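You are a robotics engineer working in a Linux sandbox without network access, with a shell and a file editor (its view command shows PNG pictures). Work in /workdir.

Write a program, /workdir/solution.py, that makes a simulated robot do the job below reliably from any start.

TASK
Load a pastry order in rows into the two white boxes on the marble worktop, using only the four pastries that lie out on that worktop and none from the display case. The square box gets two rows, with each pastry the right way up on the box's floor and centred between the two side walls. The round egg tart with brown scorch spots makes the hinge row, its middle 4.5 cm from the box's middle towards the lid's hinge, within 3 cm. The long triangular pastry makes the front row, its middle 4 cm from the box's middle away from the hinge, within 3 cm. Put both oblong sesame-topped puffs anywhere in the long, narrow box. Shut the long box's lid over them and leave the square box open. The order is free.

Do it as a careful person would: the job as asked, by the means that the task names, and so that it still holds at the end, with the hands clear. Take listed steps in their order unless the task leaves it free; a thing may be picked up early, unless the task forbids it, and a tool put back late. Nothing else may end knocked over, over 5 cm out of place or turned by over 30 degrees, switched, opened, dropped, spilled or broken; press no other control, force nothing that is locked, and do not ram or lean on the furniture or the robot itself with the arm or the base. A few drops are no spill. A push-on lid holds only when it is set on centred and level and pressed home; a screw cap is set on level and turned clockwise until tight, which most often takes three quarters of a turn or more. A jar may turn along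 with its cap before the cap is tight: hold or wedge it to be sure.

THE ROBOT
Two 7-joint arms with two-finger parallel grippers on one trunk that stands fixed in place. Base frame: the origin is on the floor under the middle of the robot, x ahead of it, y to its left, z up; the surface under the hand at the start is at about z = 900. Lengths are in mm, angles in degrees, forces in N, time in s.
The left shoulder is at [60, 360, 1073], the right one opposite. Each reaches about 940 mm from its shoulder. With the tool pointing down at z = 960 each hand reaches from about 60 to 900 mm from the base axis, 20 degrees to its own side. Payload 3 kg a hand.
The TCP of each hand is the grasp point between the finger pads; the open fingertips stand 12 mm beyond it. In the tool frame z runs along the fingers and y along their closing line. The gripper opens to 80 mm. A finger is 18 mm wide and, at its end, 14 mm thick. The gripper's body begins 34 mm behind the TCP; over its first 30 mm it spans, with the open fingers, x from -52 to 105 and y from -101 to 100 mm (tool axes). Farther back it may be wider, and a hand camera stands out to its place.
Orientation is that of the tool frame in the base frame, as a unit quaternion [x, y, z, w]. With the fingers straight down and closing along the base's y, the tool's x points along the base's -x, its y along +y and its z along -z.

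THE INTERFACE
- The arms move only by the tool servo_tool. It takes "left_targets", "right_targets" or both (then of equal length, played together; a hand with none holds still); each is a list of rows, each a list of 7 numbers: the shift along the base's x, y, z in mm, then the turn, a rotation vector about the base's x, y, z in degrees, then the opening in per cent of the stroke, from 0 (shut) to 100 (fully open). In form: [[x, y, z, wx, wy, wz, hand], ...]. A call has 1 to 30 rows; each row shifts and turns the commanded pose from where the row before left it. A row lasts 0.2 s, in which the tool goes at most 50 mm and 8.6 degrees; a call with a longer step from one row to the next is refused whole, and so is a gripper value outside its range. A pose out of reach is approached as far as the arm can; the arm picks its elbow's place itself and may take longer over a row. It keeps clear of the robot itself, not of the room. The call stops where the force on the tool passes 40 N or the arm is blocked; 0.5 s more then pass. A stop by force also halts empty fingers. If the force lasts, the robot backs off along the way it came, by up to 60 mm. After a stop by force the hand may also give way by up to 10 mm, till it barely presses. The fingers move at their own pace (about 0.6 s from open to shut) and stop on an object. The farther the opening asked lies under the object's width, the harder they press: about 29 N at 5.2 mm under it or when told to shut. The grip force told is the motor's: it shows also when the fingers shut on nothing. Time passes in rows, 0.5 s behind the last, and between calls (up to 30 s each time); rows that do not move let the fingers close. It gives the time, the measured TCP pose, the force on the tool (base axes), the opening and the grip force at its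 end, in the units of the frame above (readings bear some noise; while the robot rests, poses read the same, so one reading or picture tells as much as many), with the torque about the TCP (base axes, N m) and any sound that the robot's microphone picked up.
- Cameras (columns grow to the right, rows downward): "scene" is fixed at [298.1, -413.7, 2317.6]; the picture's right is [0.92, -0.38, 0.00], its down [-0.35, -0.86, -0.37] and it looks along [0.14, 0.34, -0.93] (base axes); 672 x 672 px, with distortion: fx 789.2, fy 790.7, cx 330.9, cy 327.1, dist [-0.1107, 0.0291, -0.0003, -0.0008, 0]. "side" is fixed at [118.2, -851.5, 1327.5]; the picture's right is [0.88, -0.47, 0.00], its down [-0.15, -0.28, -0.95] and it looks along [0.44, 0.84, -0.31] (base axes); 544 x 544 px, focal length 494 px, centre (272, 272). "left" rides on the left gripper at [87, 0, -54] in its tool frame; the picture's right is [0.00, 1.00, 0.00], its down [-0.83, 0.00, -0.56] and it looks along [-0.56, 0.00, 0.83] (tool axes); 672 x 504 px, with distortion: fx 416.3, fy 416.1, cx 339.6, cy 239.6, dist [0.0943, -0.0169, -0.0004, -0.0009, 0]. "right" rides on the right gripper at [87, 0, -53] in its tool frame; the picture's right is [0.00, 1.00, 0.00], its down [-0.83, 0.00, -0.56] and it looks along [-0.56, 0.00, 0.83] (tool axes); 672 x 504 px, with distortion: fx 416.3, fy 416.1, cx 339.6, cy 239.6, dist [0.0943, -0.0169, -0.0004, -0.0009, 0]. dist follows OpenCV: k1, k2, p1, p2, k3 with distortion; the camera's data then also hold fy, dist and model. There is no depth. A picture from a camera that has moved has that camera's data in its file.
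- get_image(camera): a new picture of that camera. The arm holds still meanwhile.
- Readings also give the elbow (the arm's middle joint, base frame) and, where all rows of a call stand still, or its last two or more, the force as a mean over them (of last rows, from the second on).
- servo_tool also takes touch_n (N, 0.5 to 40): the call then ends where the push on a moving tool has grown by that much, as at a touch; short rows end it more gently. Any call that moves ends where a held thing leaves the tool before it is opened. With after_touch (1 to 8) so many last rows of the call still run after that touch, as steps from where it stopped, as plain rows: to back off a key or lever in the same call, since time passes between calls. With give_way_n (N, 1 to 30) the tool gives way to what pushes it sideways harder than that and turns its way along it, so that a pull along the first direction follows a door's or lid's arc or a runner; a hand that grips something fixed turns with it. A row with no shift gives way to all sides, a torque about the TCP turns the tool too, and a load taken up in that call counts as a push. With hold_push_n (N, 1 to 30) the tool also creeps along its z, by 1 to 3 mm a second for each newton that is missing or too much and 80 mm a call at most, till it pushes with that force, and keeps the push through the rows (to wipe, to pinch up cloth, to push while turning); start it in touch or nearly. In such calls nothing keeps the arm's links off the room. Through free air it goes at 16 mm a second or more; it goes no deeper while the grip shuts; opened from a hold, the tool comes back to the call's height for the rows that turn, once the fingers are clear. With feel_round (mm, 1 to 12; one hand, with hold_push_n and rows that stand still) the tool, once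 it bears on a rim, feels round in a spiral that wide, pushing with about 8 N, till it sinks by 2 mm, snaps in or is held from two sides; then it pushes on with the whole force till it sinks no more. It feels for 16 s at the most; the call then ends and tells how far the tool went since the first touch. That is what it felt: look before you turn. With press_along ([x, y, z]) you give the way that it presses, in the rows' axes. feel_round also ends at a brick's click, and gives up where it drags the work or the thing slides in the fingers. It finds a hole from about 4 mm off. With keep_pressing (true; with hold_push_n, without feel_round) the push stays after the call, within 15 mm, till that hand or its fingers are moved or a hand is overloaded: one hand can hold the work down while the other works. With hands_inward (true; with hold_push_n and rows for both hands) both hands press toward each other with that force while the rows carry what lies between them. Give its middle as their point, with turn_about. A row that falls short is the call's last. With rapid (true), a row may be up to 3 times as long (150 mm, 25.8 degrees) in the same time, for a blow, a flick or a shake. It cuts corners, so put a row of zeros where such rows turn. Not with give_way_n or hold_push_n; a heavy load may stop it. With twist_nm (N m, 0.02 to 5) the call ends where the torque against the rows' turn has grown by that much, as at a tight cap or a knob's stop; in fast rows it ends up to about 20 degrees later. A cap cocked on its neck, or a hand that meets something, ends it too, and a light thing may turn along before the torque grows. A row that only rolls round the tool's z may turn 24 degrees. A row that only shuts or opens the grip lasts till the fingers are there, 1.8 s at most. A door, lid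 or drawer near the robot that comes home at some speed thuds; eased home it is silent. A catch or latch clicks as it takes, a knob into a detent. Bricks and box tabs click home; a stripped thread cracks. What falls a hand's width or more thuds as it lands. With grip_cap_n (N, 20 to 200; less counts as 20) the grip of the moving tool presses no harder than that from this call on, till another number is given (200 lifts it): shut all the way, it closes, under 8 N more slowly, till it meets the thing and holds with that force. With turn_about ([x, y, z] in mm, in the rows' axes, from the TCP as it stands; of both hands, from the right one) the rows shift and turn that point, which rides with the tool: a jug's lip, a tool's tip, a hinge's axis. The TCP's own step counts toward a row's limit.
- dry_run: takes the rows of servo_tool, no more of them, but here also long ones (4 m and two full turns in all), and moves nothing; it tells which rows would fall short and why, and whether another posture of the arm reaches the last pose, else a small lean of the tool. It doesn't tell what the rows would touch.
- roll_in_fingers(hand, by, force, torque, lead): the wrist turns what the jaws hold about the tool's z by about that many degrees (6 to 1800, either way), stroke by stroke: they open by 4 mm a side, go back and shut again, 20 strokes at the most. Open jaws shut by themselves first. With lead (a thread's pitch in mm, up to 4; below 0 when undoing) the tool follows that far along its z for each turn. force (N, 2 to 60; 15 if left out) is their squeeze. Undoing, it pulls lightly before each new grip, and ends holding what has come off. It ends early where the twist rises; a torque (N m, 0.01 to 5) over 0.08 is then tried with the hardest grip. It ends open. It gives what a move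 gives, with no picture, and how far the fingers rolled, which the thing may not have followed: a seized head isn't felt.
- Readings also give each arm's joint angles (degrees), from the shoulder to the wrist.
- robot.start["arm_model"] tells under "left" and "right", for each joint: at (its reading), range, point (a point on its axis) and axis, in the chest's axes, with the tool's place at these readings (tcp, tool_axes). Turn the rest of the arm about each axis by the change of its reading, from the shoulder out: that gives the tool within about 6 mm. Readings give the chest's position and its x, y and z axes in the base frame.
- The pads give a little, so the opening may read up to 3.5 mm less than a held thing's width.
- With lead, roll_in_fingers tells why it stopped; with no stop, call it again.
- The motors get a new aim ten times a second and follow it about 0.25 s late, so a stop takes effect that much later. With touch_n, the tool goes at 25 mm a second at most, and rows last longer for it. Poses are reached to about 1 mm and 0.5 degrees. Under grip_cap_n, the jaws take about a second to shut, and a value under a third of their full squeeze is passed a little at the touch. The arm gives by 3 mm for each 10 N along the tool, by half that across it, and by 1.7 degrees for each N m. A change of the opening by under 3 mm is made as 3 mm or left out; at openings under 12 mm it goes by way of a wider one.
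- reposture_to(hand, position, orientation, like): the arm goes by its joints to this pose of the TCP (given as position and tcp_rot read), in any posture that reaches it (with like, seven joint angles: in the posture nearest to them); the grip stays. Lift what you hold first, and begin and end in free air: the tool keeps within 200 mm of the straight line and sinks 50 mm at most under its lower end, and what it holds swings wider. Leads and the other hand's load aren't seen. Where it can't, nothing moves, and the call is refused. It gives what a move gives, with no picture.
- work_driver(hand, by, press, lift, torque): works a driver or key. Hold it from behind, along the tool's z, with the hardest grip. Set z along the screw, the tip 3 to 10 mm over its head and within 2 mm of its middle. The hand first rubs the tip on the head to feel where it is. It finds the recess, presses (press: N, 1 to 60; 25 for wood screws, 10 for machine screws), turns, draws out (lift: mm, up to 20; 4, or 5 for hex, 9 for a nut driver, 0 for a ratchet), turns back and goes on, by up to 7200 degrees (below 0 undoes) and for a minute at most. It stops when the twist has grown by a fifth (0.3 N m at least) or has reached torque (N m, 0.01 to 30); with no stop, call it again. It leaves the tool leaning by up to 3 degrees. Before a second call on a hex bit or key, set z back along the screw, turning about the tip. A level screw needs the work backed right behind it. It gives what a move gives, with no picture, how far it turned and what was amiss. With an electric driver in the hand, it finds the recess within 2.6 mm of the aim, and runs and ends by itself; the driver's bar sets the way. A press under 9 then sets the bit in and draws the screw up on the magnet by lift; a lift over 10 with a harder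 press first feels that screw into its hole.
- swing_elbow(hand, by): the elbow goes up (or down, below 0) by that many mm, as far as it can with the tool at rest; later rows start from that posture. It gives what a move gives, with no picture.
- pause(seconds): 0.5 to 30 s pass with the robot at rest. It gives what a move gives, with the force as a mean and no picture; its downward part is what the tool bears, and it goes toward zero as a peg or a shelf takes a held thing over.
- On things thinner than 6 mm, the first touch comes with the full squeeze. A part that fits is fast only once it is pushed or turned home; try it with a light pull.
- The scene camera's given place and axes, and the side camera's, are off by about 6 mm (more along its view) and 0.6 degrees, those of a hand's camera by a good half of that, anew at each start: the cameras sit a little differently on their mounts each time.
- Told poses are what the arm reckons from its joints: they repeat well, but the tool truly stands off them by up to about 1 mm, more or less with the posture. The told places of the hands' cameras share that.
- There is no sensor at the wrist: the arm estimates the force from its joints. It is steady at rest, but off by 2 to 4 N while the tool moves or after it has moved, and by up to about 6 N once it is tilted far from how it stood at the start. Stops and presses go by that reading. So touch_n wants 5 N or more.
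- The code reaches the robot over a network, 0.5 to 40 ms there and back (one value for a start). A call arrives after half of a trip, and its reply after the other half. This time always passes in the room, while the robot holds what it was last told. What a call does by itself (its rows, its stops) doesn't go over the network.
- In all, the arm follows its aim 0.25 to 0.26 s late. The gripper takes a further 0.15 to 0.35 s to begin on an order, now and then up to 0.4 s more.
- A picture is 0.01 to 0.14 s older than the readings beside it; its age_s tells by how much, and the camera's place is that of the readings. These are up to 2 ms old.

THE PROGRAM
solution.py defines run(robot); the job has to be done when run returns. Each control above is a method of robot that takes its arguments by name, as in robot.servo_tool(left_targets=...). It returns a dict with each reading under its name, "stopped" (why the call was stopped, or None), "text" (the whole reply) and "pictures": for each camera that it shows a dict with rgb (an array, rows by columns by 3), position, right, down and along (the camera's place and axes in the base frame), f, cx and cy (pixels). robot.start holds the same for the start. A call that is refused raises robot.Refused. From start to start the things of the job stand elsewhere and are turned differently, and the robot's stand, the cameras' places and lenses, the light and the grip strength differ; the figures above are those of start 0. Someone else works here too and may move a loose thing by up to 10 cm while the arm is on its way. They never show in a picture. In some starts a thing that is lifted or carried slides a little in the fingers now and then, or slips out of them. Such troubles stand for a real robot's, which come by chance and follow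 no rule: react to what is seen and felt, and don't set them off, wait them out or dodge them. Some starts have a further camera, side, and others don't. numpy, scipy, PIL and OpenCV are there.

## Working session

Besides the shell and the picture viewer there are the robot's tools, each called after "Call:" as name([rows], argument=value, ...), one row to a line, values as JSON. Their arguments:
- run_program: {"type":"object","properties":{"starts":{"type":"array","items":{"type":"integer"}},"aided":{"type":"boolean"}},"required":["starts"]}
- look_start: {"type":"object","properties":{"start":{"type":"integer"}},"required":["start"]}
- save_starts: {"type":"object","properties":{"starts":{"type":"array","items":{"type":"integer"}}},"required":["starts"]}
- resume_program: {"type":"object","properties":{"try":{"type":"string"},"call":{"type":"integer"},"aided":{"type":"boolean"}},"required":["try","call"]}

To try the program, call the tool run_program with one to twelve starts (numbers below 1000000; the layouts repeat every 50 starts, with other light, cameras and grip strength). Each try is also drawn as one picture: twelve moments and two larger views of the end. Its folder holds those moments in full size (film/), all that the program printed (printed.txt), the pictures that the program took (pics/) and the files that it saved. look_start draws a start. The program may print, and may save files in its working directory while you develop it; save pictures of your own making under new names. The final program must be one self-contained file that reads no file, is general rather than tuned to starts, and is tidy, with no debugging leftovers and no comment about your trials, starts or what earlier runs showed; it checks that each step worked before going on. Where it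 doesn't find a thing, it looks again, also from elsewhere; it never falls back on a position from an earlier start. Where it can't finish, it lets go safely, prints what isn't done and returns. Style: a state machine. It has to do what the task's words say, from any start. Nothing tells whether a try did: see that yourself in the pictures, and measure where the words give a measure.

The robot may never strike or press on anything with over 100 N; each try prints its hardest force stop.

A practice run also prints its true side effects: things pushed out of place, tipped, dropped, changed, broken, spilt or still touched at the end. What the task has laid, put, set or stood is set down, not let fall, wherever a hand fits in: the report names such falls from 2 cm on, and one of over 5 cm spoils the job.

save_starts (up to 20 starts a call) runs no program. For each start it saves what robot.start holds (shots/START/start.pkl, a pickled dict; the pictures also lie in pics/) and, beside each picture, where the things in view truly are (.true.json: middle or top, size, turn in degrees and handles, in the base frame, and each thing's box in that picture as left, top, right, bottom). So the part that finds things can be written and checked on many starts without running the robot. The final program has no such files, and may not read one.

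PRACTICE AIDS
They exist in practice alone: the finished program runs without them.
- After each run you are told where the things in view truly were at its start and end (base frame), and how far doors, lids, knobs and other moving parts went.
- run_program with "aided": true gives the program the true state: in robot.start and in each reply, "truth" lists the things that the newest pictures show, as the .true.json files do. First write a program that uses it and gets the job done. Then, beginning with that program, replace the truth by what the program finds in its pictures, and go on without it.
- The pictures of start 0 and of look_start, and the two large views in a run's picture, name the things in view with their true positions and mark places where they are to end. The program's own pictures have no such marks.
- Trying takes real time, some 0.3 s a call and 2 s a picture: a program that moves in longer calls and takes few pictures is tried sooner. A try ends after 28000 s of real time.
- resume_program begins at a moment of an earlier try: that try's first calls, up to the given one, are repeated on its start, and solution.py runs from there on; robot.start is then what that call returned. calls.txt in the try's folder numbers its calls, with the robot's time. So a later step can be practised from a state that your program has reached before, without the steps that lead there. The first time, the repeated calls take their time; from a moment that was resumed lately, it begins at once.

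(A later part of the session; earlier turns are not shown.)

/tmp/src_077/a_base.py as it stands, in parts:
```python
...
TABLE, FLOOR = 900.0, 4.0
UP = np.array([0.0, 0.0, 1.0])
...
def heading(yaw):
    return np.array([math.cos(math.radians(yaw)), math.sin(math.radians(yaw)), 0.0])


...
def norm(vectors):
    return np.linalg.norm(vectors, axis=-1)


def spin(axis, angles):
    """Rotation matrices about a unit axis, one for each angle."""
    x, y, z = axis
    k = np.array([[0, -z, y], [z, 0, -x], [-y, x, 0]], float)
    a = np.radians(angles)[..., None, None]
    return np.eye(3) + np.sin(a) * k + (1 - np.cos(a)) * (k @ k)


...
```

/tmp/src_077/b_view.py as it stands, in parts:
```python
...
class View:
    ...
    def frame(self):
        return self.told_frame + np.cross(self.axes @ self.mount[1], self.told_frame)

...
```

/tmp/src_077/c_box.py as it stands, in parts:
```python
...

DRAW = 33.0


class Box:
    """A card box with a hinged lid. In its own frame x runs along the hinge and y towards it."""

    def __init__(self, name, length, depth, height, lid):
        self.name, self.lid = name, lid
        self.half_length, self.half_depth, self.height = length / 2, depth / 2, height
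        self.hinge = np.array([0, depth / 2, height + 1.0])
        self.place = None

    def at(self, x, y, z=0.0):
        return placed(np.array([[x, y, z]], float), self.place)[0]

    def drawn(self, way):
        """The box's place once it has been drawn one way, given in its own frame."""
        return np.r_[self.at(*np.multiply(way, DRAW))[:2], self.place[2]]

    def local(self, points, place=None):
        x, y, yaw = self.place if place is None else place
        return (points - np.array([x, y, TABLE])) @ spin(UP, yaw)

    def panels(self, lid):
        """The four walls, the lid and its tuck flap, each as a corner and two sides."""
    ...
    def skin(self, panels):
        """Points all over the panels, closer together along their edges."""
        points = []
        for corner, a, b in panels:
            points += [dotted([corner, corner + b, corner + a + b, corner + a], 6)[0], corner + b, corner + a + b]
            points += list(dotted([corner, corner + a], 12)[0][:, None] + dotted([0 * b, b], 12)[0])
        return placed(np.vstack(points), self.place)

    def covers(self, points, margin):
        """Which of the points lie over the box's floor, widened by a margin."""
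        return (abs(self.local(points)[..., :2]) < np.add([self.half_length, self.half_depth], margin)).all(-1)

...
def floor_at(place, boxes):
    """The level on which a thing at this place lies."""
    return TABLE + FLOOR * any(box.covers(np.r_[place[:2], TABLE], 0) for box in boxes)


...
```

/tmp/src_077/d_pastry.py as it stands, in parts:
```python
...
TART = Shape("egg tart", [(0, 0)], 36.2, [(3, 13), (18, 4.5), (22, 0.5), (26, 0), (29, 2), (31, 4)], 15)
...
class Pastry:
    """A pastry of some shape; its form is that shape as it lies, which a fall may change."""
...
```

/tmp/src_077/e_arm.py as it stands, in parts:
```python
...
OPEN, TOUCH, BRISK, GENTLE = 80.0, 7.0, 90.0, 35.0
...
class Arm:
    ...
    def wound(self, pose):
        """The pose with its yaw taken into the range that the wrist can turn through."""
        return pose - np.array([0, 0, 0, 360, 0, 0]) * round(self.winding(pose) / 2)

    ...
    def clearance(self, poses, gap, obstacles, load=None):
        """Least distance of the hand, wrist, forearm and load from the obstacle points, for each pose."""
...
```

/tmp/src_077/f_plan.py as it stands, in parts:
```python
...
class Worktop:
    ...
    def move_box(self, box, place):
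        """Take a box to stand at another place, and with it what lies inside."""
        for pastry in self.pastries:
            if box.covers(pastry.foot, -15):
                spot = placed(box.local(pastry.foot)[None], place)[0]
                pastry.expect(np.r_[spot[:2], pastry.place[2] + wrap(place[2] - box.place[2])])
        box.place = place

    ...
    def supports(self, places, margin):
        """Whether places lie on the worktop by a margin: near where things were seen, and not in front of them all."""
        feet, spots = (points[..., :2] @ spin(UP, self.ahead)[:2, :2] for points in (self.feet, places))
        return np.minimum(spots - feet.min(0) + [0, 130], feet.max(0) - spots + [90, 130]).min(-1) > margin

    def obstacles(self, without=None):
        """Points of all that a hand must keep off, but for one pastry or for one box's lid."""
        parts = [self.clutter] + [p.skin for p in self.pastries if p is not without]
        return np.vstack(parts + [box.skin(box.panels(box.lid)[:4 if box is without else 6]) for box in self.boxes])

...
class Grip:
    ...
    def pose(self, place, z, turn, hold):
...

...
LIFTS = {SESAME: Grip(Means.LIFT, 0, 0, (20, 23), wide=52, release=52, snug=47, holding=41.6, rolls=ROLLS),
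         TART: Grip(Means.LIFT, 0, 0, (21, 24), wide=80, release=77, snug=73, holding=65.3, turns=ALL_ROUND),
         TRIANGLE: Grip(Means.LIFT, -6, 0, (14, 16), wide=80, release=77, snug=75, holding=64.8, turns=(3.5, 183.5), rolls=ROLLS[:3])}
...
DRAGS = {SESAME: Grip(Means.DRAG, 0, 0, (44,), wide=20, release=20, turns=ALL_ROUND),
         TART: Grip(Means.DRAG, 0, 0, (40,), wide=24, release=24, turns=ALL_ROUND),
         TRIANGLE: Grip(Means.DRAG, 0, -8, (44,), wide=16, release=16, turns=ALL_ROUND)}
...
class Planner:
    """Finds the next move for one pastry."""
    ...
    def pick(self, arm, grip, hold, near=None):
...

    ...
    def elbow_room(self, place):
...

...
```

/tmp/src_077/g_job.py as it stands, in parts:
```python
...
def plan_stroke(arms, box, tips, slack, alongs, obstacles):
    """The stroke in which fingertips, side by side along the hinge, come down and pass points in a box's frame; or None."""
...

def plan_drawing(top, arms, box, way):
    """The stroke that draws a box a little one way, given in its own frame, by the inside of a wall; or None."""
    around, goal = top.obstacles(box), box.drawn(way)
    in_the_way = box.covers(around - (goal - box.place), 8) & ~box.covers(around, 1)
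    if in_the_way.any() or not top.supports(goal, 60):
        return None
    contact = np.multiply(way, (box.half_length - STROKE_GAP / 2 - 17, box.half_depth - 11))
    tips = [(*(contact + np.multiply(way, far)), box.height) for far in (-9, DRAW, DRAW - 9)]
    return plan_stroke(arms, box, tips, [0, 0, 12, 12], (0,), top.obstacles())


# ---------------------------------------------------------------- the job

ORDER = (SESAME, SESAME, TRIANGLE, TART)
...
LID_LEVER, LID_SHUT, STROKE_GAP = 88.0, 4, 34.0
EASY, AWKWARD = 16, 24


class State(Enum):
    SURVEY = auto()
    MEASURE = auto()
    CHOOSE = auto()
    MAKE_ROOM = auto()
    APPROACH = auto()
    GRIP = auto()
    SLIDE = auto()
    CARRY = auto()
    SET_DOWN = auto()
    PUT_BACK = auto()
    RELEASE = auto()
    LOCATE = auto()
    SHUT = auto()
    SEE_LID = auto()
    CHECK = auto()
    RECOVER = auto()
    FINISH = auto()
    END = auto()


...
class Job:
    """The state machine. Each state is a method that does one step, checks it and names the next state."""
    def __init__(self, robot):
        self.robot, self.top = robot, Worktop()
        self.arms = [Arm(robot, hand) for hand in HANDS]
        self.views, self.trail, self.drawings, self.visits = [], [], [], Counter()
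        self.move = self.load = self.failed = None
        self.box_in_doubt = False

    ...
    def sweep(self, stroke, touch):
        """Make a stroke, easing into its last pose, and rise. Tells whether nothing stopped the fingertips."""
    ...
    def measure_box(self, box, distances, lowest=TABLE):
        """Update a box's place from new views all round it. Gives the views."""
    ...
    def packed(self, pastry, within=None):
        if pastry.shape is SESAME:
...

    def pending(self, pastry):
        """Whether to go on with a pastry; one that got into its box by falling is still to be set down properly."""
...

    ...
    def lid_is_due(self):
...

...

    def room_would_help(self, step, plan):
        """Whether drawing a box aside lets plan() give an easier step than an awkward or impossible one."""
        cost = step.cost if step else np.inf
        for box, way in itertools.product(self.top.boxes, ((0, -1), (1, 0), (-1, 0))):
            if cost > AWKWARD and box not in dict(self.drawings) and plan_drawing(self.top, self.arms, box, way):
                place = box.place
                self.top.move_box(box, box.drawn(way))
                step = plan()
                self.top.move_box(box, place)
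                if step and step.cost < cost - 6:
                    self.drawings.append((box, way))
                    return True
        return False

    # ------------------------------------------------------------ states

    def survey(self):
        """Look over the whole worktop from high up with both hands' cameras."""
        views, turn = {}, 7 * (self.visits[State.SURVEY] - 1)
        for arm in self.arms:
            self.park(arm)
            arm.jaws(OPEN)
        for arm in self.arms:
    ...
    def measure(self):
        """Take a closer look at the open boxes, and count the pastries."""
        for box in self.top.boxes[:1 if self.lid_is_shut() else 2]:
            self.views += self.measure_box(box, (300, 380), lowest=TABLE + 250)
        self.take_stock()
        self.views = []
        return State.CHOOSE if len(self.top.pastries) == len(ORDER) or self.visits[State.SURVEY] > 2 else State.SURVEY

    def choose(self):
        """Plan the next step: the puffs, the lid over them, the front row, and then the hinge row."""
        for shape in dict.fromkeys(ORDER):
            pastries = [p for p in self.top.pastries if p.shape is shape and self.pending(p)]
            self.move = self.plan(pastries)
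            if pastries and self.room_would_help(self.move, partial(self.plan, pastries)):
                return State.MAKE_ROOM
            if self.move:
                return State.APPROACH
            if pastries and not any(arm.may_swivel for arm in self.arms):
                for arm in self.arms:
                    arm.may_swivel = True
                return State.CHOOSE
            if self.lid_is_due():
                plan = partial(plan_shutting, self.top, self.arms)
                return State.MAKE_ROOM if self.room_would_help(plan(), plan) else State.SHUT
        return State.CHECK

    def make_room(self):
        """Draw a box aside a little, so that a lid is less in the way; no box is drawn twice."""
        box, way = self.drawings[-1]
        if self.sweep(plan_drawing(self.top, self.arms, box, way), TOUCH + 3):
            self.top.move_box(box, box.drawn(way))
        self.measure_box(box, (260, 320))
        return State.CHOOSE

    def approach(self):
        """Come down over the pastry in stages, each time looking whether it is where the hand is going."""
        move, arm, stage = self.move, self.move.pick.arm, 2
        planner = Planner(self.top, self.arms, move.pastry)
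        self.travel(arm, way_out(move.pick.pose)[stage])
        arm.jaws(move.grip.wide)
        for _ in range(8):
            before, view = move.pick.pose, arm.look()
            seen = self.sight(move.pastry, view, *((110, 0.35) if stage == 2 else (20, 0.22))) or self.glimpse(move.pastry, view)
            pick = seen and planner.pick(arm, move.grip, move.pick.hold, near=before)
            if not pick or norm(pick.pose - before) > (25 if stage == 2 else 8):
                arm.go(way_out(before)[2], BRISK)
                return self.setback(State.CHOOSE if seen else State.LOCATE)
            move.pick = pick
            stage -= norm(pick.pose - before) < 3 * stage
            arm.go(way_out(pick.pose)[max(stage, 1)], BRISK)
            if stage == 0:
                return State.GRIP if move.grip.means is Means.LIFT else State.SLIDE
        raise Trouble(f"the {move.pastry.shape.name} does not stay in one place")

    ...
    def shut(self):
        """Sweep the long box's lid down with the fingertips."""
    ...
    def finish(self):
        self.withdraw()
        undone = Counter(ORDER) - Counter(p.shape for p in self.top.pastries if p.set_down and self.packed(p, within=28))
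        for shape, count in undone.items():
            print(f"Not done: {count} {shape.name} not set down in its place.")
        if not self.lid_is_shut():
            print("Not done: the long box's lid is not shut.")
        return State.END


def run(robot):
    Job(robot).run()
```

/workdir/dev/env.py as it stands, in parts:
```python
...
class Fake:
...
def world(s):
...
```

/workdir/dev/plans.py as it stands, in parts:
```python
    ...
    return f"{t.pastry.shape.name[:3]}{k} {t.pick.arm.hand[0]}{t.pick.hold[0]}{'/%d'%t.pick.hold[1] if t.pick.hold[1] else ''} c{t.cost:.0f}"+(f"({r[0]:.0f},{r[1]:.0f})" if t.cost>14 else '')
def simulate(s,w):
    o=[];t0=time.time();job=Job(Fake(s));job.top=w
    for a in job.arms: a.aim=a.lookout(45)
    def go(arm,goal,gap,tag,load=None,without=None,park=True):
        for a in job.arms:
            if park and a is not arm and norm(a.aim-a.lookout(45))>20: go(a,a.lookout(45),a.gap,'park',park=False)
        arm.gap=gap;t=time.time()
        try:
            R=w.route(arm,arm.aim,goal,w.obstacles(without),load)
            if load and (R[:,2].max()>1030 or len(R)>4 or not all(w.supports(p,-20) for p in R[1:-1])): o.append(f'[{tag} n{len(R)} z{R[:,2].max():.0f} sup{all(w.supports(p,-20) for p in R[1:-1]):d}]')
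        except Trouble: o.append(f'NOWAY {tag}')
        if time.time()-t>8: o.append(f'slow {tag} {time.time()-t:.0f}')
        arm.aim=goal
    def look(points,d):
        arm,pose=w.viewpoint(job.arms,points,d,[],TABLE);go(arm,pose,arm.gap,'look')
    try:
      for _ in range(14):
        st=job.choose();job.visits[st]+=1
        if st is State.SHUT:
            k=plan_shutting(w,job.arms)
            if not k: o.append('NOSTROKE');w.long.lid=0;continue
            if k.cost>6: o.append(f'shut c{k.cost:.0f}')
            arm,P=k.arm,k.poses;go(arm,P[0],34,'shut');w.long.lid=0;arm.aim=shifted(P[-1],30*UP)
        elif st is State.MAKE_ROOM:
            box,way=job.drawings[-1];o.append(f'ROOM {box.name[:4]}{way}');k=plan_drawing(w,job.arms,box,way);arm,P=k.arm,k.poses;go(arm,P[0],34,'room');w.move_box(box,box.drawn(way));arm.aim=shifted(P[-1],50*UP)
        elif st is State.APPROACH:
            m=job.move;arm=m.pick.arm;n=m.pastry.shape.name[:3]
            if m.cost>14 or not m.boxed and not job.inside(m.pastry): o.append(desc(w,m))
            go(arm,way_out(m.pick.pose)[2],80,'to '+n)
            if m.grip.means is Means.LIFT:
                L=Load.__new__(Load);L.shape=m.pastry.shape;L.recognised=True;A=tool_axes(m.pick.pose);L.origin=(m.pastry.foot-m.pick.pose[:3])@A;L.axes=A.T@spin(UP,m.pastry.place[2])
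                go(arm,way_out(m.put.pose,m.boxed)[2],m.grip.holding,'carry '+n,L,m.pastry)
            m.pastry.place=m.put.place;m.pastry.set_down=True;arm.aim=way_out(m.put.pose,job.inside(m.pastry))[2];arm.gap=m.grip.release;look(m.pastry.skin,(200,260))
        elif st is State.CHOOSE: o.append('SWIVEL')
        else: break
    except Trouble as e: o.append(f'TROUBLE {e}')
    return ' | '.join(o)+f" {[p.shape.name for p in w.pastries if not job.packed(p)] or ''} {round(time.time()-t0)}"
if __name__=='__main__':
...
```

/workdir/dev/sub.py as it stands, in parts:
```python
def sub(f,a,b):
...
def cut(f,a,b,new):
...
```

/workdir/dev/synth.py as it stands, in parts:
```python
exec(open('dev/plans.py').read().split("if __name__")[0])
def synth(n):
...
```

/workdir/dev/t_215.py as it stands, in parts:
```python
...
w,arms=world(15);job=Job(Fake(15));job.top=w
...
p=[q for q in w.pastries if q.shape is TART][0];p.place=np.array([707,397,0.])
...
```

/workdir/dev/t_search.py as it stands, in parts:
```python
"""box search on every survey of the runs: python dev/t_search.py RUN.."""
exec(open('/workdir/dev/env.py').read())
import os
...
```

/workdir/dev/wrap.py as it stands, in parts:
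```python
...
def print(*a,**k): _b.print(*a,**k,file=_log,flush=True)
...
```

View /workdir/runs/077_start215/film/11_750s.png

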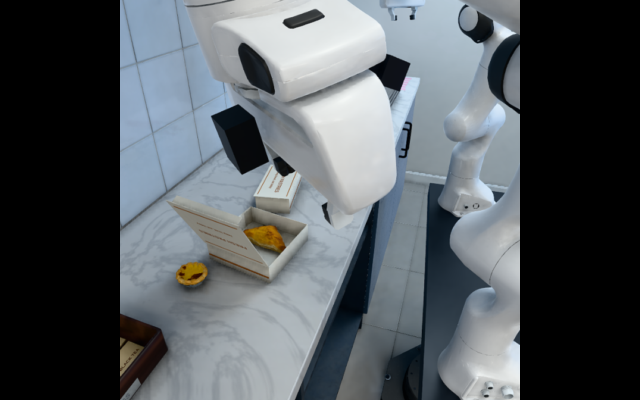

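```bash
cd /workdir; cat > dev/t_215b.py <<'E'
exec(open('dev/t_215.py').read().split("for sw in")[0])
arm=job.arms[0];pl=Planner(w,job.arms,p)
box=np.vstack([b.skin(b.panels(b.lid)) for b in w.boxes])
for grip in (LIFTS[TART],DRAGS[TART]):
  print(grip.means)
  for pitch in (-52,-42,-33,-25,-18,-9,0,8,16,25,33,42,52):
    P=np.array([arm.wound(grip.pose(p.place,TABLE+grip.heights[0],t,(pitch,0))) for t in range(0,360,15)])
    a=arm.clearance(P,grip.wide,box);b=arm.clearance(P,grip.wide,w.clutter)
    print('%4d'%pitch,' '.join('   .   ' if x==-99 else '%3d/%3d'%(x,y) for x,y in zip(a,b)))
E
export OMP_NUM_THREADS=1 OPENBLAS_NUM_THREADS=1; python dev/t_215b.py | tail -28; grep -h "wall" runs/0*_start{15,65,115,165}/out.txt 2>/dev/null | head
```

```text
Means.LIFT
 -52    .       .       .       .       .       .       .       .       .       .       .       .       .       .       .    -33/-33 -33/-33 -33/-33 -33/-33 -33/-33 -33/-33 -39/-33 -54/-33 -55/-33
 -42 -48/-14 -47/-14 -54/-14 -26/-14 -22/-14    .       .       .       .       .       .       .       .       .    -14/-14 -14/-14 -14/-14 -14/-14 -14/-14 -15/-14 -38/-14 -56/-14 -47/-14 -48/-14
 -33 -42/  3 -49/  3 -51/  3 -26/  3 -23/  3 -14/  3    .       .       .       .       .    -23/  3 -28/  3 -27/  3 -25/  3 -21/  3 -17/  3 -17/  3 -23/  3 -36/  3 -56/  3 -50/  3 -49/  3 -47/  3
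 -25 -43/ 18 -46/ 18 -40/ 18 -28/ 18 -27/ 18 -20/ 18 -21/ 18    .       .       .       .    -34/ 18 -33/ 18 -30/ 18 -29/ 18 -27/ 18 -27/ 18 -30/ 18 -37/ 18 -48/ 18 -56/ 18 -47/ 18 -50/ 18 -49/ 18
 -18 -50/ 23 -44/ 23 -43/ 23 -36/ 23 -33/ 23 -31/ 23 -32/ 23    .       .       .       .    -36/ 23 -38/ 23 -32/ 23 -32/ 23 -33/ 23 -35/ 23 -38/ 23 -44/ 23 -53/ 23 -56/ 23 -50/ 23 -50/ 23 -50/ 23
  -9 -50/ 25 -50/ 25 -46/ 25 -42/ 25 -44/ 25 -41/ 25 -44/ 25 -41/ 25    .       .       .    -41/ 25 -42/ 25 -39/ 25 -39/ 25 -40/ 25 -42/ 25 -45/ 25 -47/ 25 -51/ 25 -55/ 25 -57/ 25 -53/ 25 -51/ 25
   0 -49/ 26 -49/ 26 -49/ 26 -49/ 26 -49/ 26 -49/ 26 -49/ 26 -49/ 26    .       .       .    -49/ 27 -49/ 27 -49/ 26 -49/ 26 -49/ 26 -49/ 26 -49/ 26 -49/ 26 -49/ 26 -49/ 26 -49/ 26 -49/ 26 -49/ 26
   8 -42/ 25 -40/ 25 -40/ 25 -41/ 25 -43/ 25 -45/ 25 -48/ 25 -51/ 25 -54/ 25    .       .    -50/ 25 -51/ 25 -50/ 25 -47/ 25 -44/ 25 -42/ 25 -41/ 25 -43/ 25 -43/ 25 -45/ 25 -44/ 25 -43/ 25 -42/ 25
  16 -40/ 24 -33/ 24 -33/ 24 -34/ 24 -37/ 24 -40/ 24 -46/ 24 -53/ 24 -56/ 24 -51/ 24    .       .    -50/ 24 -46/ 24 -42/ 24 -40/ 24 -35/ 24 -33/ 24 -34/ 24 -38/ 24 -41/ 24 -34/ 24 -40/ 24 -37/ 24
  25 -33/ 22 -30/ 22 -29/ 22 -27/ 22 -27/ 22 -30/ 22 -37/ 22 -48/ 22 -56/ 22 -47/ 22    .       .    -43/ 22 -45/ 22 -40/ 22 -28/ 22 -23/ 22 -20/ 22 -21/ 22 -26/ 22 -24/ 22 -20/ 22 -28/ 22 -34/ 22
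  33 -28/  7 -27/ 14 -25/ 20 -21/ 20 -17/ 20 -17/ 20 -23/ 20 -36/ 20 -56/ 20 -50/ 20    .       .       .    -49/ 20 -51/ 20 -26/ 20 -20/ 20 -14/ 20 -22/ 20 -21/ 20 -22/ 20 -22/ 20 -20/ 20 -23/ 10
  42    .       .     -6/  4  -6/ 18  -6/ 18  -7/ 18  -7/ 18 -15/ 18 -38/ 18 -56/ 18    .       .    -48/ 18 -47/ 18 -54/ 18 -22/ 18 -22/ 18 -19/ 18 -22/ 18 -22/ 18 -21/ 18 -21/ 17 -12/ -7    .   
  52    .       .       .      0/  7   7/  7   7/  7   7/  7   7/  7  -9/  7 -39/  7    .       .       .    -55/  7 -51/  7 -21/  7 -21/  7 -20/  7 -21/  7 -21/  7 -21/  7 -18/ -6    .       .   
Means.DRAG
 -52    .       .       .       .       .       .       .       .       .       .       .       .       .       .       .    -14/-14 -14/-14 -14/-14 -14/-14 -14/-14 -14/-14 -46/-14 -57/-14 -46/-14
 -42 -50/  4 -46/  4 -47/  4 -29/  4 -21/  4    .       .       .       .       .       .       .       .       .      4/  4   4/  4   4/  4   4/  4   4/  4  -6/  4 -32/  4 -56/  4 -51/  4 -46/  4
 -33 -44/ 22 -52/ 22 -41/ 22 -30/ 22 -21/ 22 -21/ 22    .       .       .       .       .    -12/ 11 -12/  8 -10/ 15  -8/ 22  -3/ 22   0/ 22  -1/ 22  -8/ 22 -23/ 22 -45/ 22 -57/ 22 -49/ 22 -50/ 22
 -25 -48/ 30 -40/ 30 -37/ 30 -31/ 30 -26/ 30 -16/ 30 -22/ 30    .       .       .       .    -15/ 30 -15/ 30 -11/ 30 -10/ 30  -9/ 30  -9/ 30 -12/ 30 -20/ 30 -32/ 30 -47/ 30 -56/ 30 -49/ 30 -48/ 30
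 -18 -45/ 30 -41/ 30 -37/ 30 -32/ 30 -27/ 30 -23/ 30 -24/ 30    .       .       .       .    -21/ 30 -20/ 30 -17/ 30 -13/ 30 -14/ 30 -16/ 30 -20/ 30 -27/ 30 -35/ 30 -42/ 30 -51/ 30 -50/ 30 -49/ 30
  -9 -43/ 30 -44/ 30 -44/ 30 -42/ 30 -41/ 30 -39/ 30 -41/ 30 -40/ 30    .       .       .    -40/ 30 -38/ 30 -33/ 30 -28/ 30 -23/ 30 -23/ 30 -26/ 30 -29/ 30 -33/ 30 -37/ 30 -41/ 30 -44/ 30 -45/ 30
   0 -44/ 30 -44/ 30 -44/ 30 -44/ 30 -44/ 30 -44/ 30 -44/ 30 -44/ 30    .       .       .    -44/ 30 -44/ 30 -44/ 30 -44/ 30 -44/ 30 -44/ 30 -44/ 30 -44/ 30 -44/ 30 -44/ 30 -44/ 30 -44/ 30 -44/ 30
   8 -40/ 30 -35/ 30 -30/ 30 -26/ 30 -24/ 30 -26/ 30 -29/ 30 -33/ 30 -37/ 30    .       .    -45/ 30 -43/ 30 -43/ 30 -44/ 30 -44/ 30 -43/ 30 -40/ 30 -43/ 30 -43/ 30 -42/ 30 -43/ 30 -45/ 30 -42/ 30
  16 -21/ 30 -18/ 30 -14/ 30 -16/ 30 -18/ 30 -22/ 30 -28/ 30 -35/ 30 -40/ 30 -49/ 30    .       .    -43/ 30 -42/ 30 -38/ 30 -33/ 30 -29/ 30 -27/ 30 -28/ 30 -32/ 30 -36/ 30 -34/ 30 -29/ 30 -22/ 30
  25 -15/ 30 -12/ 30 -18/ 30 -10/ 30  -9/ 30 -12/ 30 -20/ 30 -32/ 30 -47/ 30 -56/ 30    .       .    -48/ 30 -40/ 30 -37/ 30 -31/ 30 -21/ 30 -16/ 30 -22/ 30 -22/ 30 -19/ 30 -18/ 30 -22/ 30 -15/ 30
  33 -12/  8 -10/ 15 -15/ 30 -14/ 30 -10/ 30  -8/ 30  -9/ 30 -23/ 30 -45/ 30 -57/ 30    .       .    -44/ 30 -52/ 30 -41/ 30 -30/ 30 -21/ 30 -21/ 30 -21/ 30 -20/ 30 -22/ 30 -21/ 30 -17/ 23 -12/ 11
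  42    .       .     -7/  5  -9/ 30 -12/ 30 -11/ 30 -12/ 30 -10/ 30 -32/ 30 -56/ 30    .       .    -49/ 30 -46/ 30 -47/ 30 -23/ 30 -21/ 30 -22/ 30 -22/ 30 -22/ 30 -21/ 30 -19/ 18 -12/ -7    .   
  52    .       .       .      1/ 15   1/ 26   0/ 26   0/ 26   1/ 26 -10/ 26 -46/ 26    .       .       .    -56/ 26 -42/ 26 -21/ 26 -22/ 26 -22/ 26 -20/ 26 -20/ 26 -19/ 26 -13/ -4    .       .   
```

```bash
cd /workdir
cat > /tmp/e1.py <<'E'
import sys;sys.path.insert(0,'/workdir/dev')
from sub import *
sub('src/c_box.py','''DRAW = 33.0


class Box:''','''class Box:''')
sub('src/c_box.py','''        self.place = None

''','''        self.place, self.drawn_by = None, np.zeros(3)

''')
sub('src/c_box.py','''    def drawn(self, way):
        """The box's place once it has been drawn one way, given in its own frame."""
        return np.r_[self.at(*np.multiply(way, DRAW))[:2], self.place[2]]
''','''    def drawn(self, shift):
        """The box's place once it has been drawn by a shift (x, y) in its own frame."""
        return np.r_[self.at(*shift)[:2], self.place[2]]
''')
cut('src/g_job.py','def plan_drawing(','# ---------------------------------------------------------------- the job','''def plan_drawing(top, arms, box, shift):
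    """The stroke that draws a box along one of its own axes, by a side wall or by the front wall; or None."""
    around, skin, goal = top.obstacles(box), box.skin(box.panels(box.lid)), box.drawn(shift)
    outside = KDTree(around[~box.covers(around, 1) | (around[:, 2] > TABLE + box.hinge[2])])
    gaps = [outside.query(skin + step)[0].min() for step in np.linspace(0, goal - box.place, 15)]
    if min(gaps) < min(gaps[0] - 1, 8) or not top.supports(goal, 60):
        return None
    way = np.sign(shift)
    contact = way * (box.half_length - STROKE_GAP / 2 - 17, -11) - abs(way) * (0, box.half_depth)
    tips = [(*tip, box.height) for tip in contact + [-9 * way, shift, shift - 9 * way]]
    return plan_stroke(arms, box, tips, [0, 0, 12, 12], (0,), top.obstacles())


''')
sub('src/g_job.py','''EASY, AWKWARD = 16, 24
''','''EASY, AWKWARD = 16, 24
DRAWS, NEAR_HOME = (33.0, 75.0, 115.0), 40.0
''')
sub('src/g_job.py','''    MAKE_ROOM = auto()''','''    DRAW_BOX = auto()''')
sub('src/g_job.py','''        self.views, self.trail, self.drawings, self.visits = [], [], [], Counter()
        self.move = self.load = self.failed = None
''','''        self.views, self.trail, self.visits = [], [], Counter()
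        self.move = self.drawing = self.load = self.failed = None
''')
cut('src/g_job.py','    def room_would_help(','    # ------------------------------------------------------------ states','''    def plan_room(self, step, plan):
        """A box and a shift of it that let plan() give an easier step than an awkward or impossible one; or None.

        Only for an impossible step is a box drawn so far that it will have to be drawn back.
        """
        cost = step.cost if step else np.inf
        if cost <= AWKWARD or self.visits[State.DRAW_BOX] >= 4:
            return None
        for far, box, way in itertools.product(DRAWS, self.top.boxes, ((0, -1), (1, 0), (-1, 0))):
            place, shift = box.place, np.multiply(way, far)
            stays_near = norm(box.drawn_by + box.drawn(shift) - place) < NEAR_HOME
            if (stays_near or not step) and plan_drawing(self.top, self.arms, box, shift):
                self.top.move_box(box, box.drawn(shift))
                easier = (stays_near or plan_drawing(self.top, self.arms, box, -shift)) and plan()
                self.top.move_box(box, place)
                if easier and easier.cost < cost - 6:
                    return box, shift
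        return None

    def plan_return(self):
        """A box that has been drawn far aside, and a shift that takes it back; or None."""
        for box in self.top.boxes:
            if norm(box.drawn_by) > NEAR_HOME and self.visits[State.DRAW_BOX] < 9:
                for shift in sorted(np.diag((-box.drawn_by @ spin(UP, box.place[2]))[:2]), key=norm, reverse=True):
                    if norm(shift) > 15 and plan_drawing(self.top, self.arms, box, shift):
                        return box, shift
        return None

''')
cut('src/g_job.py','    def choose(self):','    def approach(self):','''    def choose(self):
        """Plan the next step: the puffs, the lid over them, the front row, the hinge row, and the boxes back in place."""
        for shape in dict.fromkeys(ORDER):
            pastries = [p for p in self.top.pastries if p.shape is shape and self.pending(p)]
            if pastries:
                self.move = self.plan(pastries)
                self.drawing = self.plan_room(self.move, partial(self.plan, pastries))
                if self.move or self.drawing:
                    return State.DRAW_BOX if self.drawing else State.APPROACH
                if not any(arm.may_swivel for arm in self.arms):
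                    for arm in self.arms:
                        arm.may_swivel = True
                    return State.CHOOSE
            if self.lid_is_due():
                plan = partial(plan_shutting, self.top, self.arms)
                self.drawing = self.plan_room(plan(), plan)
                return State.DRAW_BOX if self.drawing else State.SHUT
        self.drawing = self.plan_return()
        return State.DRAW_BOX if self.drawing else State.CHECK

    def draw_box(self):
        """Draw a box aside, so that a lid is less in the way, or back again; then see how far it has come."""
        box, shift = self.drawing
        home = box.at(0, 0) - box.drawn_by
        if self.sweep(plan_drawing(self.top, self.arms, box, shift), TOUCH + 3):
            self.top.move_box(box, box.drawn(shift))
        self.measure_box(box, (260, 320))
        box.drawn_by = box.at(0, 0) - home
        return State.CHOOSE

''')
sub('src/g_job.py','''            print("Not done: the long box's lid is not shut.")
''','''            print("Not done: the long box's lid is not shut.")
        for box in self.top.boxes:
            if norm(box.drawn_by) > NEAR_HOME:
                print(f"Not done: the {box.name} is not back in its place.")
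''')
sub('dev/plans.py','''        elif st is State.MAKE_ROOM:
            box,way=job.drawings[-1];o.append(f'ROOM {box.name[:4]}{way}');k=plan_drawing(w,job.arms,box,way);arm,P=k.arm,k.poses;go(arm,P[0],34,'room');w.move_box(box,box.drawn(way));''','''        elif st is State.DRAW_BOX:
            box,way=job.drawing;o.append(f'ROOM {box.name[:4]}{way.round()}');k=plan_drawing(w,job.arms,box,way);arm,P=k.arm,k.poses;go(arm,P[0],34,'room');box.drawn_by=box.drawn_by+box.drawn(way)-box.place;w.move_box(box,box.drawn(way));''')
E
python /tmp/e1.py; grep -n "MAKE_ROOM\|room_would_help\|drawings\|DRAW\b" -r src dev/*.py | cut -c1-160; cat dev/wrap.py; cat dev/force.py; cat dev/synth.py
```

```text
dev/force.py:3:_ARM={5:1,8:0,24:0,36:1,42:0,44:0};_DRAW={0:[(0,(1,0)),(1,(-1,0))],1:[(0,(-1,0)),(1,(0,-1))],3:[(1,(1,0)),(0,(0,-1))],14:[(1,(1,0)),(0,(1,0))]}
dev/force.py:13:    while _DRAW.get(s) and (s in(0,1) or self.visits[State.SET_DOWN]):
dev/force.py:14:        i,way=_DRAW[s].pop(0);box=self.top.boxes[i];k=plan_drawing(self.top,self.arms,box,way);print('DRAW',box.name,way,k and (k.cost,k.poses[1
dev/force.py:15:        if k: self.drawings.append((box,way));return State.MAKE_ROOM
dev/force.py:16:    if self.lid_is_shut() and s in _DRAW: return State.FINISH
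dev/rep.py:8:        if w[0] in('SURVEY','PUT_BACK','RECOVER','MAKE_ROOM','SHUT','CHECK'): o.append(w[0]+'@'+w[2])
dev/t_fallen.py:21:    room=m is None and job.room_would_help([p])


# ================= dev wrapper
import builtins as _b,pickle as _pk,time as _t,traceback as _tb,sys as _sys
np.set_printoptions(precision=1,suppress=True,linewidth=200)
_log=open('out.txt','w')
def print(*a,**k): _b.print(*a,**k,file=_log,flush=True)
_D=dict(state='',views=[],truth=None,job=None,t=0)
_N={SESAME:'sesame pork puff',TART:'portuguese egg tart',TRIANGLE:'curry puff','square box':'four-tart box','long box':'long puff box'}
for _k in(SESAME,TART,TRIANGLE): _N[_k.upturned]=_N[_k]
_N[SESAME_ON_EDGE]=_N[SESAME]
def _true(key,near):
    T=[t for t in (_D['truth'] or []) if t['name']==_N[key]]
    if not T: return None
    t=min(T,key=lambda t:math.dist(t.get('centre',t.get('top'))[:2],near[:2]))
    c=t.get('centre',t.get('top'));return np.array([c[0],c[1],t['yaw'],c[2],t.get('tilt',0)],float)
def _err(key,place):
    t=_true(key,place)
    if t is None: return '?'
    e=place-t[:3];e[2]=0 if key is TART else wrap(e[2],180 if key is SESAME else 360);return f'err {e} z {t[3]:.0f} tilt {t[4]:.0f}'
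def _patch(cls,name):
    old=getattr(cls,name)
    def deco(f):
        setattr(cls,name,lambda self,*a,**k:f(old,self,*a,**k))
    return deco
@_patch(Arm,'look')
def _(old,self):
    r=self.robot.get_image(camera=self.hand);p=r['pictures'][self.hand];_D['truth']=r.get('truth')
    q={k:v for k,v in p.items() if k!='rgb'}
    _D['views'].append(dict(n=_D['n'],hand=self.hand,pic=q,tcp=self.tcp,axes=self.axes,gap=self.gap,mount=self.mount,truth=_D['truth'],tag=_D['state']))
    return View(p,self.tcp,self.axes,self.gap,self.mount)
@_patch(Arm,'note')
def _(old,self,reply):
    old(self,reply);self.reply=reply;_D['t']=reply['time_s']
    if reply.get('stopped'): print('    STOP',reply['stopped'][:90])
    if 'ound:' in reply.get('text','') or 'thud' in reply.get('text',''): print('    SOUND',[l for l in reply['text'].split('\n') if 'ound' in l or 'thud' in l])
@_patch(Arm,'follow')
def _(old,self,goal,*a,**k):
    r=old(self,goal,*a,**k);e=self.pose-goal
    print(f"    >{_D['n']} {self.hand[0]} {np.round(goal).astype(int).tolist()} off {norm(e[:3]):.1f} {norm(e[3:]):.1f} el {norm(self.chain(self.solve(self.pose[None])[0])[2][0,3]-self.reply[self.hand+'_elbow']):.0f} F {np.array(self.reply[self.hand+'_ft_force'])} gap {self.gap} sq {self.squeeze}")
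    if EXTRA_LOOKS and _D['state'] in EXTRA_LOOKS and _D['truth'] is not None and a[0]<60:
        self.look();print('      truth',[(t['name'][:6],t.get('centre'),t.get('yaw',t.get('now')),t.get('tilt')) for t in _D['truth'] if 'centre' in t and math.dist(t['centre'][:2],self.tcp[:2])<110])
    return r
@_patch(Arm,'swing')
def _(old,self,*poses):
    t=_D['t'];old(self,*poses);e=self.pose-poses[-1]
    if _D['state'] not in('survey','measure'): print(f"    ~{_D['n']} {self.hand[0]} {np.round(poses[-1]).astype(int).tolist()} n {len(poses)} top {max(p[2] for p in poses):.0f} off {norm(e[:3]):.1f} {norm(e[3:]):.1f} {_D['t']-t:.0f}s gap {self.gap} sq {self.squeeze}")
@_patch(Job,'survey')
def _(old,self):
    if not QUICK or self.top.pastries: return old(self)
    T=self.robot.start['truth'];_D['truth']=T
    for b in self.top.boxes: b.place=np.array(LONG,float) if _true(b.name,[0,0]) is None else _true(b.name,[0,0])[:3]
    for arm in self.arms:
        V=arm.pan([arm.lookout(a) for a in(-15,15,45)]);arm.mount[0]=camera_shift(V);arm.mount[1]=camera_turn(V)
    self.top.pastries=[Pastry(k,np.array([*t['centre'][:2],t['yaw']],float)) for k in(SESAME,TART,TRIANGLE) for t in T if t['name']==_N[k]]
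    for p in self.top.pastries: p.set_down=p.shape not in FALLEN
    self.top.long.lid=max([t['now'] for t in T if t['name']=='long puff box lid'] or [0])
    w=self.top;a=0 if self.inside(w.pastries[-1]) else wrap(w.pastries[-1].place[2]+90,180);w.find_wall=lambda v:(a,(w.feet@heading(a)).min()+560);w.chart([]);del w.find_wall;return State.CHOOSE
@_patch(Job,'sight')
def _(old,self,pastry,view,*a,**k):
    r=old(self,pastry,view,*a,**k)
    rt=max([s.rate(pastry.form,np.r_[pastry.place[:2],TABLE][None],spin(UP,pastry.place[2])[None])[0] for s in silhouettes(view,self.top.boxes) if len(s.rays)]+[0])
    print(f"  sight #{_D['n']}",pastry.shape.name[:3],r,f'{rt:.2f}',pastry.place,_err(pastry.shape,pastry.place),('ONEDGE' if pastry.form is SESAME_ON_EDGE else 'UPTURNED')*(pastry.form is not pastry.shape))
    t=_true(pastry.shape,pastry.place)
    if USE_TRUTH and t is not None and math.dist(t[:2],pastry.place[:2])<40:
        pastry.place=np.r_[t[:2],pastry.place[2]+(0 if pastry.shape is TART else wrap(t[2]-pastry.place[2],pastry.shape.symmetry))];r=True
    return r
@_patch(Load,'track')
def _(old,self,view,*a,**k):
    r=old(self,view,*a,**k);c=view.tcp+view.axes@(self.origin+self.axes@(self.shape.size[2]/2*UP));A=view.axes@self.axes
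    print(f"  track #{_D['n']}",r,f"{_D['climb']:.2f} z {c[2]:.0f} tilt {np.degrees(np.arccos(min(1,A[2,2]))):.0f}",_err(self.shape,np.r_[c[:2],bearing(A[:,0])]))
    return r
@_patch(Job,'measure_box')
def _(old,self,box,*a,**k):
    b=box.place.copy();r=old(self,box,*a,**k)
    print(f"  box #{_D['n']}",box.name,f"{_D['climb']:.2f}",box.place,'lid',box.lid,'changed',box.place-b,_err(box.name,box.place),[t['now'] for t in _D['truth'] or [] if t['name']==_N[box.name]+' lid']);return r
_climb=climb
def climb(*a):
    r=_climb(*a);_D['climb']=r[1];_D['best']=r[0];return r
@_patch(Job,'confirm_box')
def _(old,self,box,view,*a):
    b=box.place.copy();r=old(self,box,view,*a);print(f"  in_place #{_D['n']}",r,f"{_D['climb']:.2f}",_D['best']-b,_err(box.name,box.place));return r
@_patch(Box,'raised_lid')
def _(old,self,*a):
    r=old(self,*a);print(f"  open #{_D['n']}",r);return r
@_patch(Box,'lowered_lid')
def _(old,self,views):
    r=old(self,views);print(f"  lid #{_D['n']}",r,[t['now'] for t in _D['truth'] or [] if t['name']==_N[self.name]+' lid'],_err(self.name,self.place));return r
@_patch(Arm,'wedge')
def _(old,self,z):
    _D['fz']=[];r=old(self,z);print(f"    sink #{_D['n']}",r,self.tcp[2],self.gap,self.squeeze,'peak',round(max(_D['fz'])-_D['fz'][0],1));return r
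@_patch(Arm,'step_down')
def _(old,self,s):
    f=_D.setdefault('fz',[]);f+=[self.support]*(not f);old(self,s);f.append(self.support)
@_patch(Arm,'pinch')
def _(old,self):
    r=old(self);print(f"  pinch {r:.2f} gap",self.gap);return r
def _state(name):
    @_patch(Job,name)
    def _(old,self):
        _D['state']=name;t0=_t.process_time();print(name.upper(),f"call {_D['n']} t={_D['t']:.0f}")
        try: r=old(self)
        except Trouble: raise
        except Exception: print(_tb.format_exc());raise
        if name=='choose' and r is State.APPROACH:
            m=self.move;print('  move',m.pastry.shape.name,'boxed' if m.boxed else m.grip.means.name,m.pick.arm.hand,m.pick.hold,f'cost {m.pick.cost:.1f} {m.put.cost:.1f}',m.pastry.place,'->',m.put.place,f'cpu {_t.process_time()-t0:.0f}')
        if name in('survey','measure'): print('  found',[(p.shape.name[:3],p.place.round().tolist()) for p in self.top.pastries],[b.place for b in self.top.boxes],len(self.top.clutter),[(a.mount[0],np.degrees(a.mount[1])) for a in self.arms],f'cpu {_t.process_time()-t0:.0f}')
        return r
for _s in State:
    if hasattr(Job,_s.name.lower()): _state(_s.name.lower())
class _Count:
    def __init__(s,r): s._r=r;s.start=r.start;s.Refused=r.Refused;_D['n']=0
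    def __getattr__(s,n):
        def f(**k):
            _D['n']+=1
            try: return getattr(s._r,n)(**k)
            except s.Refused: _D['n']-=REFUSED_UNCOUNTED;raise
        return f
REFUSED_UNCOUNTED=0
_run=run
def run(robot):
    try: _run(_Count(robot))
    except Exception: print(_tb.format_exc());_b.print('EXCEPTION')
    finally:
        print('END calls',_D['n'],'t',_D['t'],'cpu',_t.process_time(),'MB',__import__('resource').getrusage(0).ru_maxrss//1000);_pk.dump(_D['views'],open('views.pkl','wb'))

_K={5: [629.0, 14.0], 8: [661.0, 152.0], 24: [693.0, -24.0], 36: [670.0, -126.0], 42: [674.0, -58.0], 44: [648.0, -42.0], 0: [705.0, -308.0], 1: [640.0, -162.0], 3: [715.0, -79.0], 14: [724.0, -200.0]}
_ARM={5:1,8:0,24:0,36:1,42:0,44:0};_DRAW={0:[(0,(1,0)),(1,(-1,0))],1:[(0,(-1,0)),(1,(0,-1))],3:[(1,(1,0)),(0,(0,-1))],14:[(1,(1,0)),(0,(1,0))]}
@_patch(Job,'plan')
def _(old,self,pastries):
    s=min(_K,key=lambda k:math.dist(_K[k],self.top.long.place[:2]));arms=self.arms
    if s in _ARM and pastries and pastries[0].shape is SESAME: self.arms=[arms[_ARM[s]]]
    try: return old(self,pastries)
    finally: self.arms=arms
@_patch(Job,'choose')
def _(old,self):
    s=_D.setdefault('s',min(_K,key=lambda k:math.dist(_K[k],self.top.long.place[:2])))
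    while _DRAW.get(s) and (s in(0,1) or self.visits[State.SET_DOWN]):
        i,way=_DRAW[s].pop(0);box=self.top.boxes[i];k=plan_drawing(self.top,self.arms,box,way);print('DRAW',box.name,way,k and (k.cost,k.poses[1]))
        if k: self.drawings.append((box,way));return State.MAKE_ROOM
    if self.lid_is_shut() and s in _DRAW: return State.FINISH
    return old(self)
exec(open('dev/plans.py').read().split("if __name__")[0])
def synth(n):
    rng=np.random.default_rng(n);s=int(rng.integers(50))
    while True:
        w=Worktop();J=lambda p,d,t:p+np.r_[rng.uniform(-d,d,2)*[0.4,1],rng.uniform(-t,t)]
        w.square.place=J(tplace(s,'four-tart box')[0],40,180);w.long.place=J(tplace(s,'long puff box')[0],40,180)
        w.pastries=[Pastry(k,J(p,25,0 if k is TRIANGLE else 180)) for k,m in NAMES.items() for p in tplace(s,m)]
        parts=[b.skin(b.panels(b.lid)) for b in w.boxes]+[p.skin for p in w.pastries]
        for p in tplace(s,'tongs'): parts.append(placed(np.array([(x,y,z) for x in range(-135,136,10) for y in(-22,0,22) for z in(15,30)],float),p))
        if min(KDTree(a).query(b)[0].min() for a,b in itertools.combinations(parts,2))>GAP and KDTree(parts[0][:,:2]).query(parts[1][:,:2])[0].min()>5: break
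    a=wrap(tplace(s,'curry puff')[0][2]+90,180);w.find_wall=lambda v:(a,(w.feet@heading(a)).min()+520);w.chart([])
    for p in parts[6:]: w.clutter=np.vstack([w.clutter,p])
    return s,w
GAP=16
if __name__=='__main__' and len(sys.argv)>2:
    for n in range(int(sys.argv[1]),int(sys.argv[2])) if len(sys.argv)==3 else map(int,sys.argv[1:]):
        s,w=synth(n);print(n,f'({s})',simulate(s,w),flush=True)
```

```bash
cd /workdir; cat > /tmp/e2.py <<'E'
import sys;sys.path.insert(0,'/workdir/dev')
from sub import *
sub('src/c_box.py','''        self.place, self.drawn_by = None, np.zeros(3)

''','''        self.place = self.home = None

    @property
    def astray(self):
        """Whether the box stands too far from where it was found to be left there."""
        return self.home is not None and norm(self.at(0, 0) - self.home) > 42

''')
sub('src/g_job.py','''DRAWS, NEAR_HOME = (33.0, 75.0, 115.0), 40.0
''','''DRAWS = (33.0, 75.0, 115.0)
''')
cut('src/g_job.py','''            place, shift = box.place, np.multiply(way, far)''','''                if easier and''','''            place, shift = box.place, np.multiply(way, far)
            if plan_drawing(self.top, self.arms, box, shift):
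                self.top.move_box(box, box.drawn(shift))
                allowed = not box.astray or (not step and plan_drawing(self.top, self.arms, box, -shift))
                easier = allowed and plan()
                self.top.move_box(box, place)
''')
cut('src/g_job.py','''            if norm(box.drawn_by) > NEAR_HOME and self''','''                    if norm(shift) > 15''','''            if box.astray and self.visits[State.DRAW_BOX] < 9:
                for shift in sorted(np.diag(box.local(box.home)[:2]), key=norm, reverse=True):
''')
sub('src/g_job.py','''        home = box.at(0, 0) - box.drawn_by
''','')
sub('src/g_job.py','''        box.drawn_by = box.at(0, 0) - home
''','')
sub('src/g_job.py','''            if norm(box.drawn_by) > NEAR_HOME:''','''            if box.astray:''')
sub('src/g_job.py','''lowest=TABLE + 250)
''','''lowest=TABLE + 250)
            if box.home is None:
                box.home = box.at(0, 0)
''')
sub('dev/plans.py','box.drawn_by=box.drawn_by+box.drawn(way)-box.place;','')
sub('dev/plans.py','''def simulate(s,w):
    o=[];t0=time.time();job=Job(Fake(s));job.top=w
''','''def simulate(s,w,hook=None):
    o=[];t0=time.time();job=Job(Fake(s));job.top=w
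    for b in w.boxes:
        if b.home is None: b.home=b.at(0,0)
''')
sub('dev/plans.py','''            m=job.move;arm=m.pick.arm;n=m.pastry.shape.name[:3]
''','''            m=job.move;arm=m.pick.arm;n=m.pastry.shape.name[:3]
            if hook and hook(job,o): continue
''')
sub('dev/plans.py','for _ in range(14):','for _ in range(24):')
sub('dev/plans.py',"""if not job.packed(p)] or ''}""","""if not job.packed(p)]+['ASTRAY' for b in w.boxes if b.astray] or ''}""")
E
python /tmp/e2.py; cat > dev/t_215c.py <<'E'
exec(open('dev/t_215.py').read().split("for sw in")[0])
w.square.home=np.array([608,282,900.])
for q in w.pastries: q.set_down=q is not p
print(simulate(15,w))
E
export OMP_NUM_THREADS=1 OPENBLAS_NUM_THREADS=1; python dev/t_215c.py | tail -1; ls /tmp/*synth* /tmp/sy* 2>/dev/null; grep -h "\['" /tmp/sy* 2>/dev/null | cut -c1-200 | tail -20
```

```text
ROOM squa[  0. -33.] | egg LIFT170 l42 c14(19,19) | ROOM squa[ 0. 67.]  88
/tmp/synth_a.txt
/tmp/synth_a.txt
/tmp/synth_b.txt
/tmp/synth_b.txt
136 (49) SWIVEL | ROOM squa(1, 0) | [carry ses n5 z1100 sup1] ['sesame puff'] 95
164 (27) [carry ses n7 z1015 sup1] | SWIVEL ['sesame puff'] 420
209 (35) ses r-13/-5 c18(20,2) | SWIVEL ['sesame puff'] 86
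265 (37) SWIVEL ['sesame puff', 'sesame puff'] 155
```

```bash
cd /workdir; cat > dev/t_moved.py <<'E'
"""planner with one pastry moved 55-120 mm at its approach: python dev/t_moved.py A B"""
exec(open('dev/plans.py').read().split("if __name__")[0])
def trial(n):
    rng=np.random.default_rng(n);s=n%50;w=world(s)[0]
    near=lambda p:min(KDTree(b.skin(b.panels(b.lid))[:,:2]).query(p.place[:2])[0] for b in w.boxes)
    d=np.array([near(p) for p in w.pastries]);pr=1/(d+40)**2;victim=w.pastries[rng.choice(4,p=pr/pr.sum())];done=[]
    def hook(job,o):
        if done or job.move.pastry is not victim: return False
        pl=Planner(w,job.arms,victim);done.append(1);best=None;k=0
        while k<3:
            place=victim.place+rng.uniform(55,110)*heading(rng.uniform(0,360))+UP*rng.uniform(-20,20)
            if pl.elbow_room(place)>8 and floor_at(place,w.boxes)==TABLE and w.supports(place,-10):
                k+=1;c=near(Pastry(victim.shape,place))
                if best is None or c<best[0]: best=(c,place)
        victim.place=best[1];o.append(f'MOVED {victim.shape.name[:3]} sq{w.square.local(victim.foot)[:2].round()} lo{w.long.local(victim.foot)[:2].round()}');return True
    return s,simulate(s,w,hook)
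if __name__=='__main__':
    for n in range(int(sys.argv[1]),int(sys.argv[2])) if len(sys.argv)==3 else map(int,sys.argv[1:]): print(n,*trial(n),flush=True)
E
export OMP_NUM_THREADS=1 OPENBLAS_NUM_THREADS=1
(python dev/synth.py 136 164 209 265 > /tmp/synth_c.txt 2>&1; python dev/t_moved.py 50 100 > /tmp/moved_b.txt 2>&1) &
python dev/t_moved.py 0 50 > /tmp/moved_a.txt 2>&1 &
sleep 560; cat /tmp/synth_c.txt /tmp/moved_a.txt
```

```text
136 (49) ROOM squa[33.  0.] | [carry ses n5 z1100 sup1] | SWIVEL | ROOM squa[33.  0.] | ses r-9 c14(24,6) | [carry ses n6 z1100 sup1] | ROOM squa[-66.   0.]  181
164 (27) [carry ses n7 z1015 sup1] | ROOM squa[  0. -75.] | ses DRAG100 r-5 c15(16,30) | [carry ses n5 z1100 sup1] | ROOM squa[ 0. 75.]  203
209 (35) ses r-13/-5 c18(20,2) | ROOM squa[  0. -75.] | ses r-9/-5 c21(20,4) | tri l0/5 c17(11,2) | ROOM squa[ 0. 75.]  101
0 0 MOVED ses sq[125.  87.] lo[-275.   46.] | ses DRAG170 r-9 c18(9,24)  84
1 1 [carry ses n5 z1015 sup1] | [carry ses n6 z1015 sup1] | tri LIFT70 l-25 c13 | [carry tri n5 z1006 sup1] | MOVED egg sq[171. 126.] lo[538. -75.]  78
2 2 MOVED ses sq[148. 404.] lo[-27. 203.] | [carry ses n5 z1100 sup1] | ROOM squa[-115.    0.] | [carry ses n5 z1100 sup1] | ROOM squa[115.   0.]  90
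3 3 [carry ses n5 z1015 sup1] | MOVED ses sq[ 614. -136.] lo[-172.  112.]  30
4 4 ses LIFT70 r0 c11 | MOVED tri sq[-44. 171.] lo[ 179. -378.] | tri DRAG130 l-25 c17(30,30) | [carry tri n5 z1006 sup1]  80
5 5 [carry ses n5 z1100 sup1] | [carry ses n5 z1100 sup1] | MOVED egg sq[139. -10.] lo[ -37. -352.]  41
6 6 [carry ses n5 z1100 sup1] | MOVED egg sq[-145.   13.] lo[-282.  576.]  33
7 7 MOVED ses sq[391.  61.] lo[  25. -101.] | ses DRAG70 r0 c13  73
```

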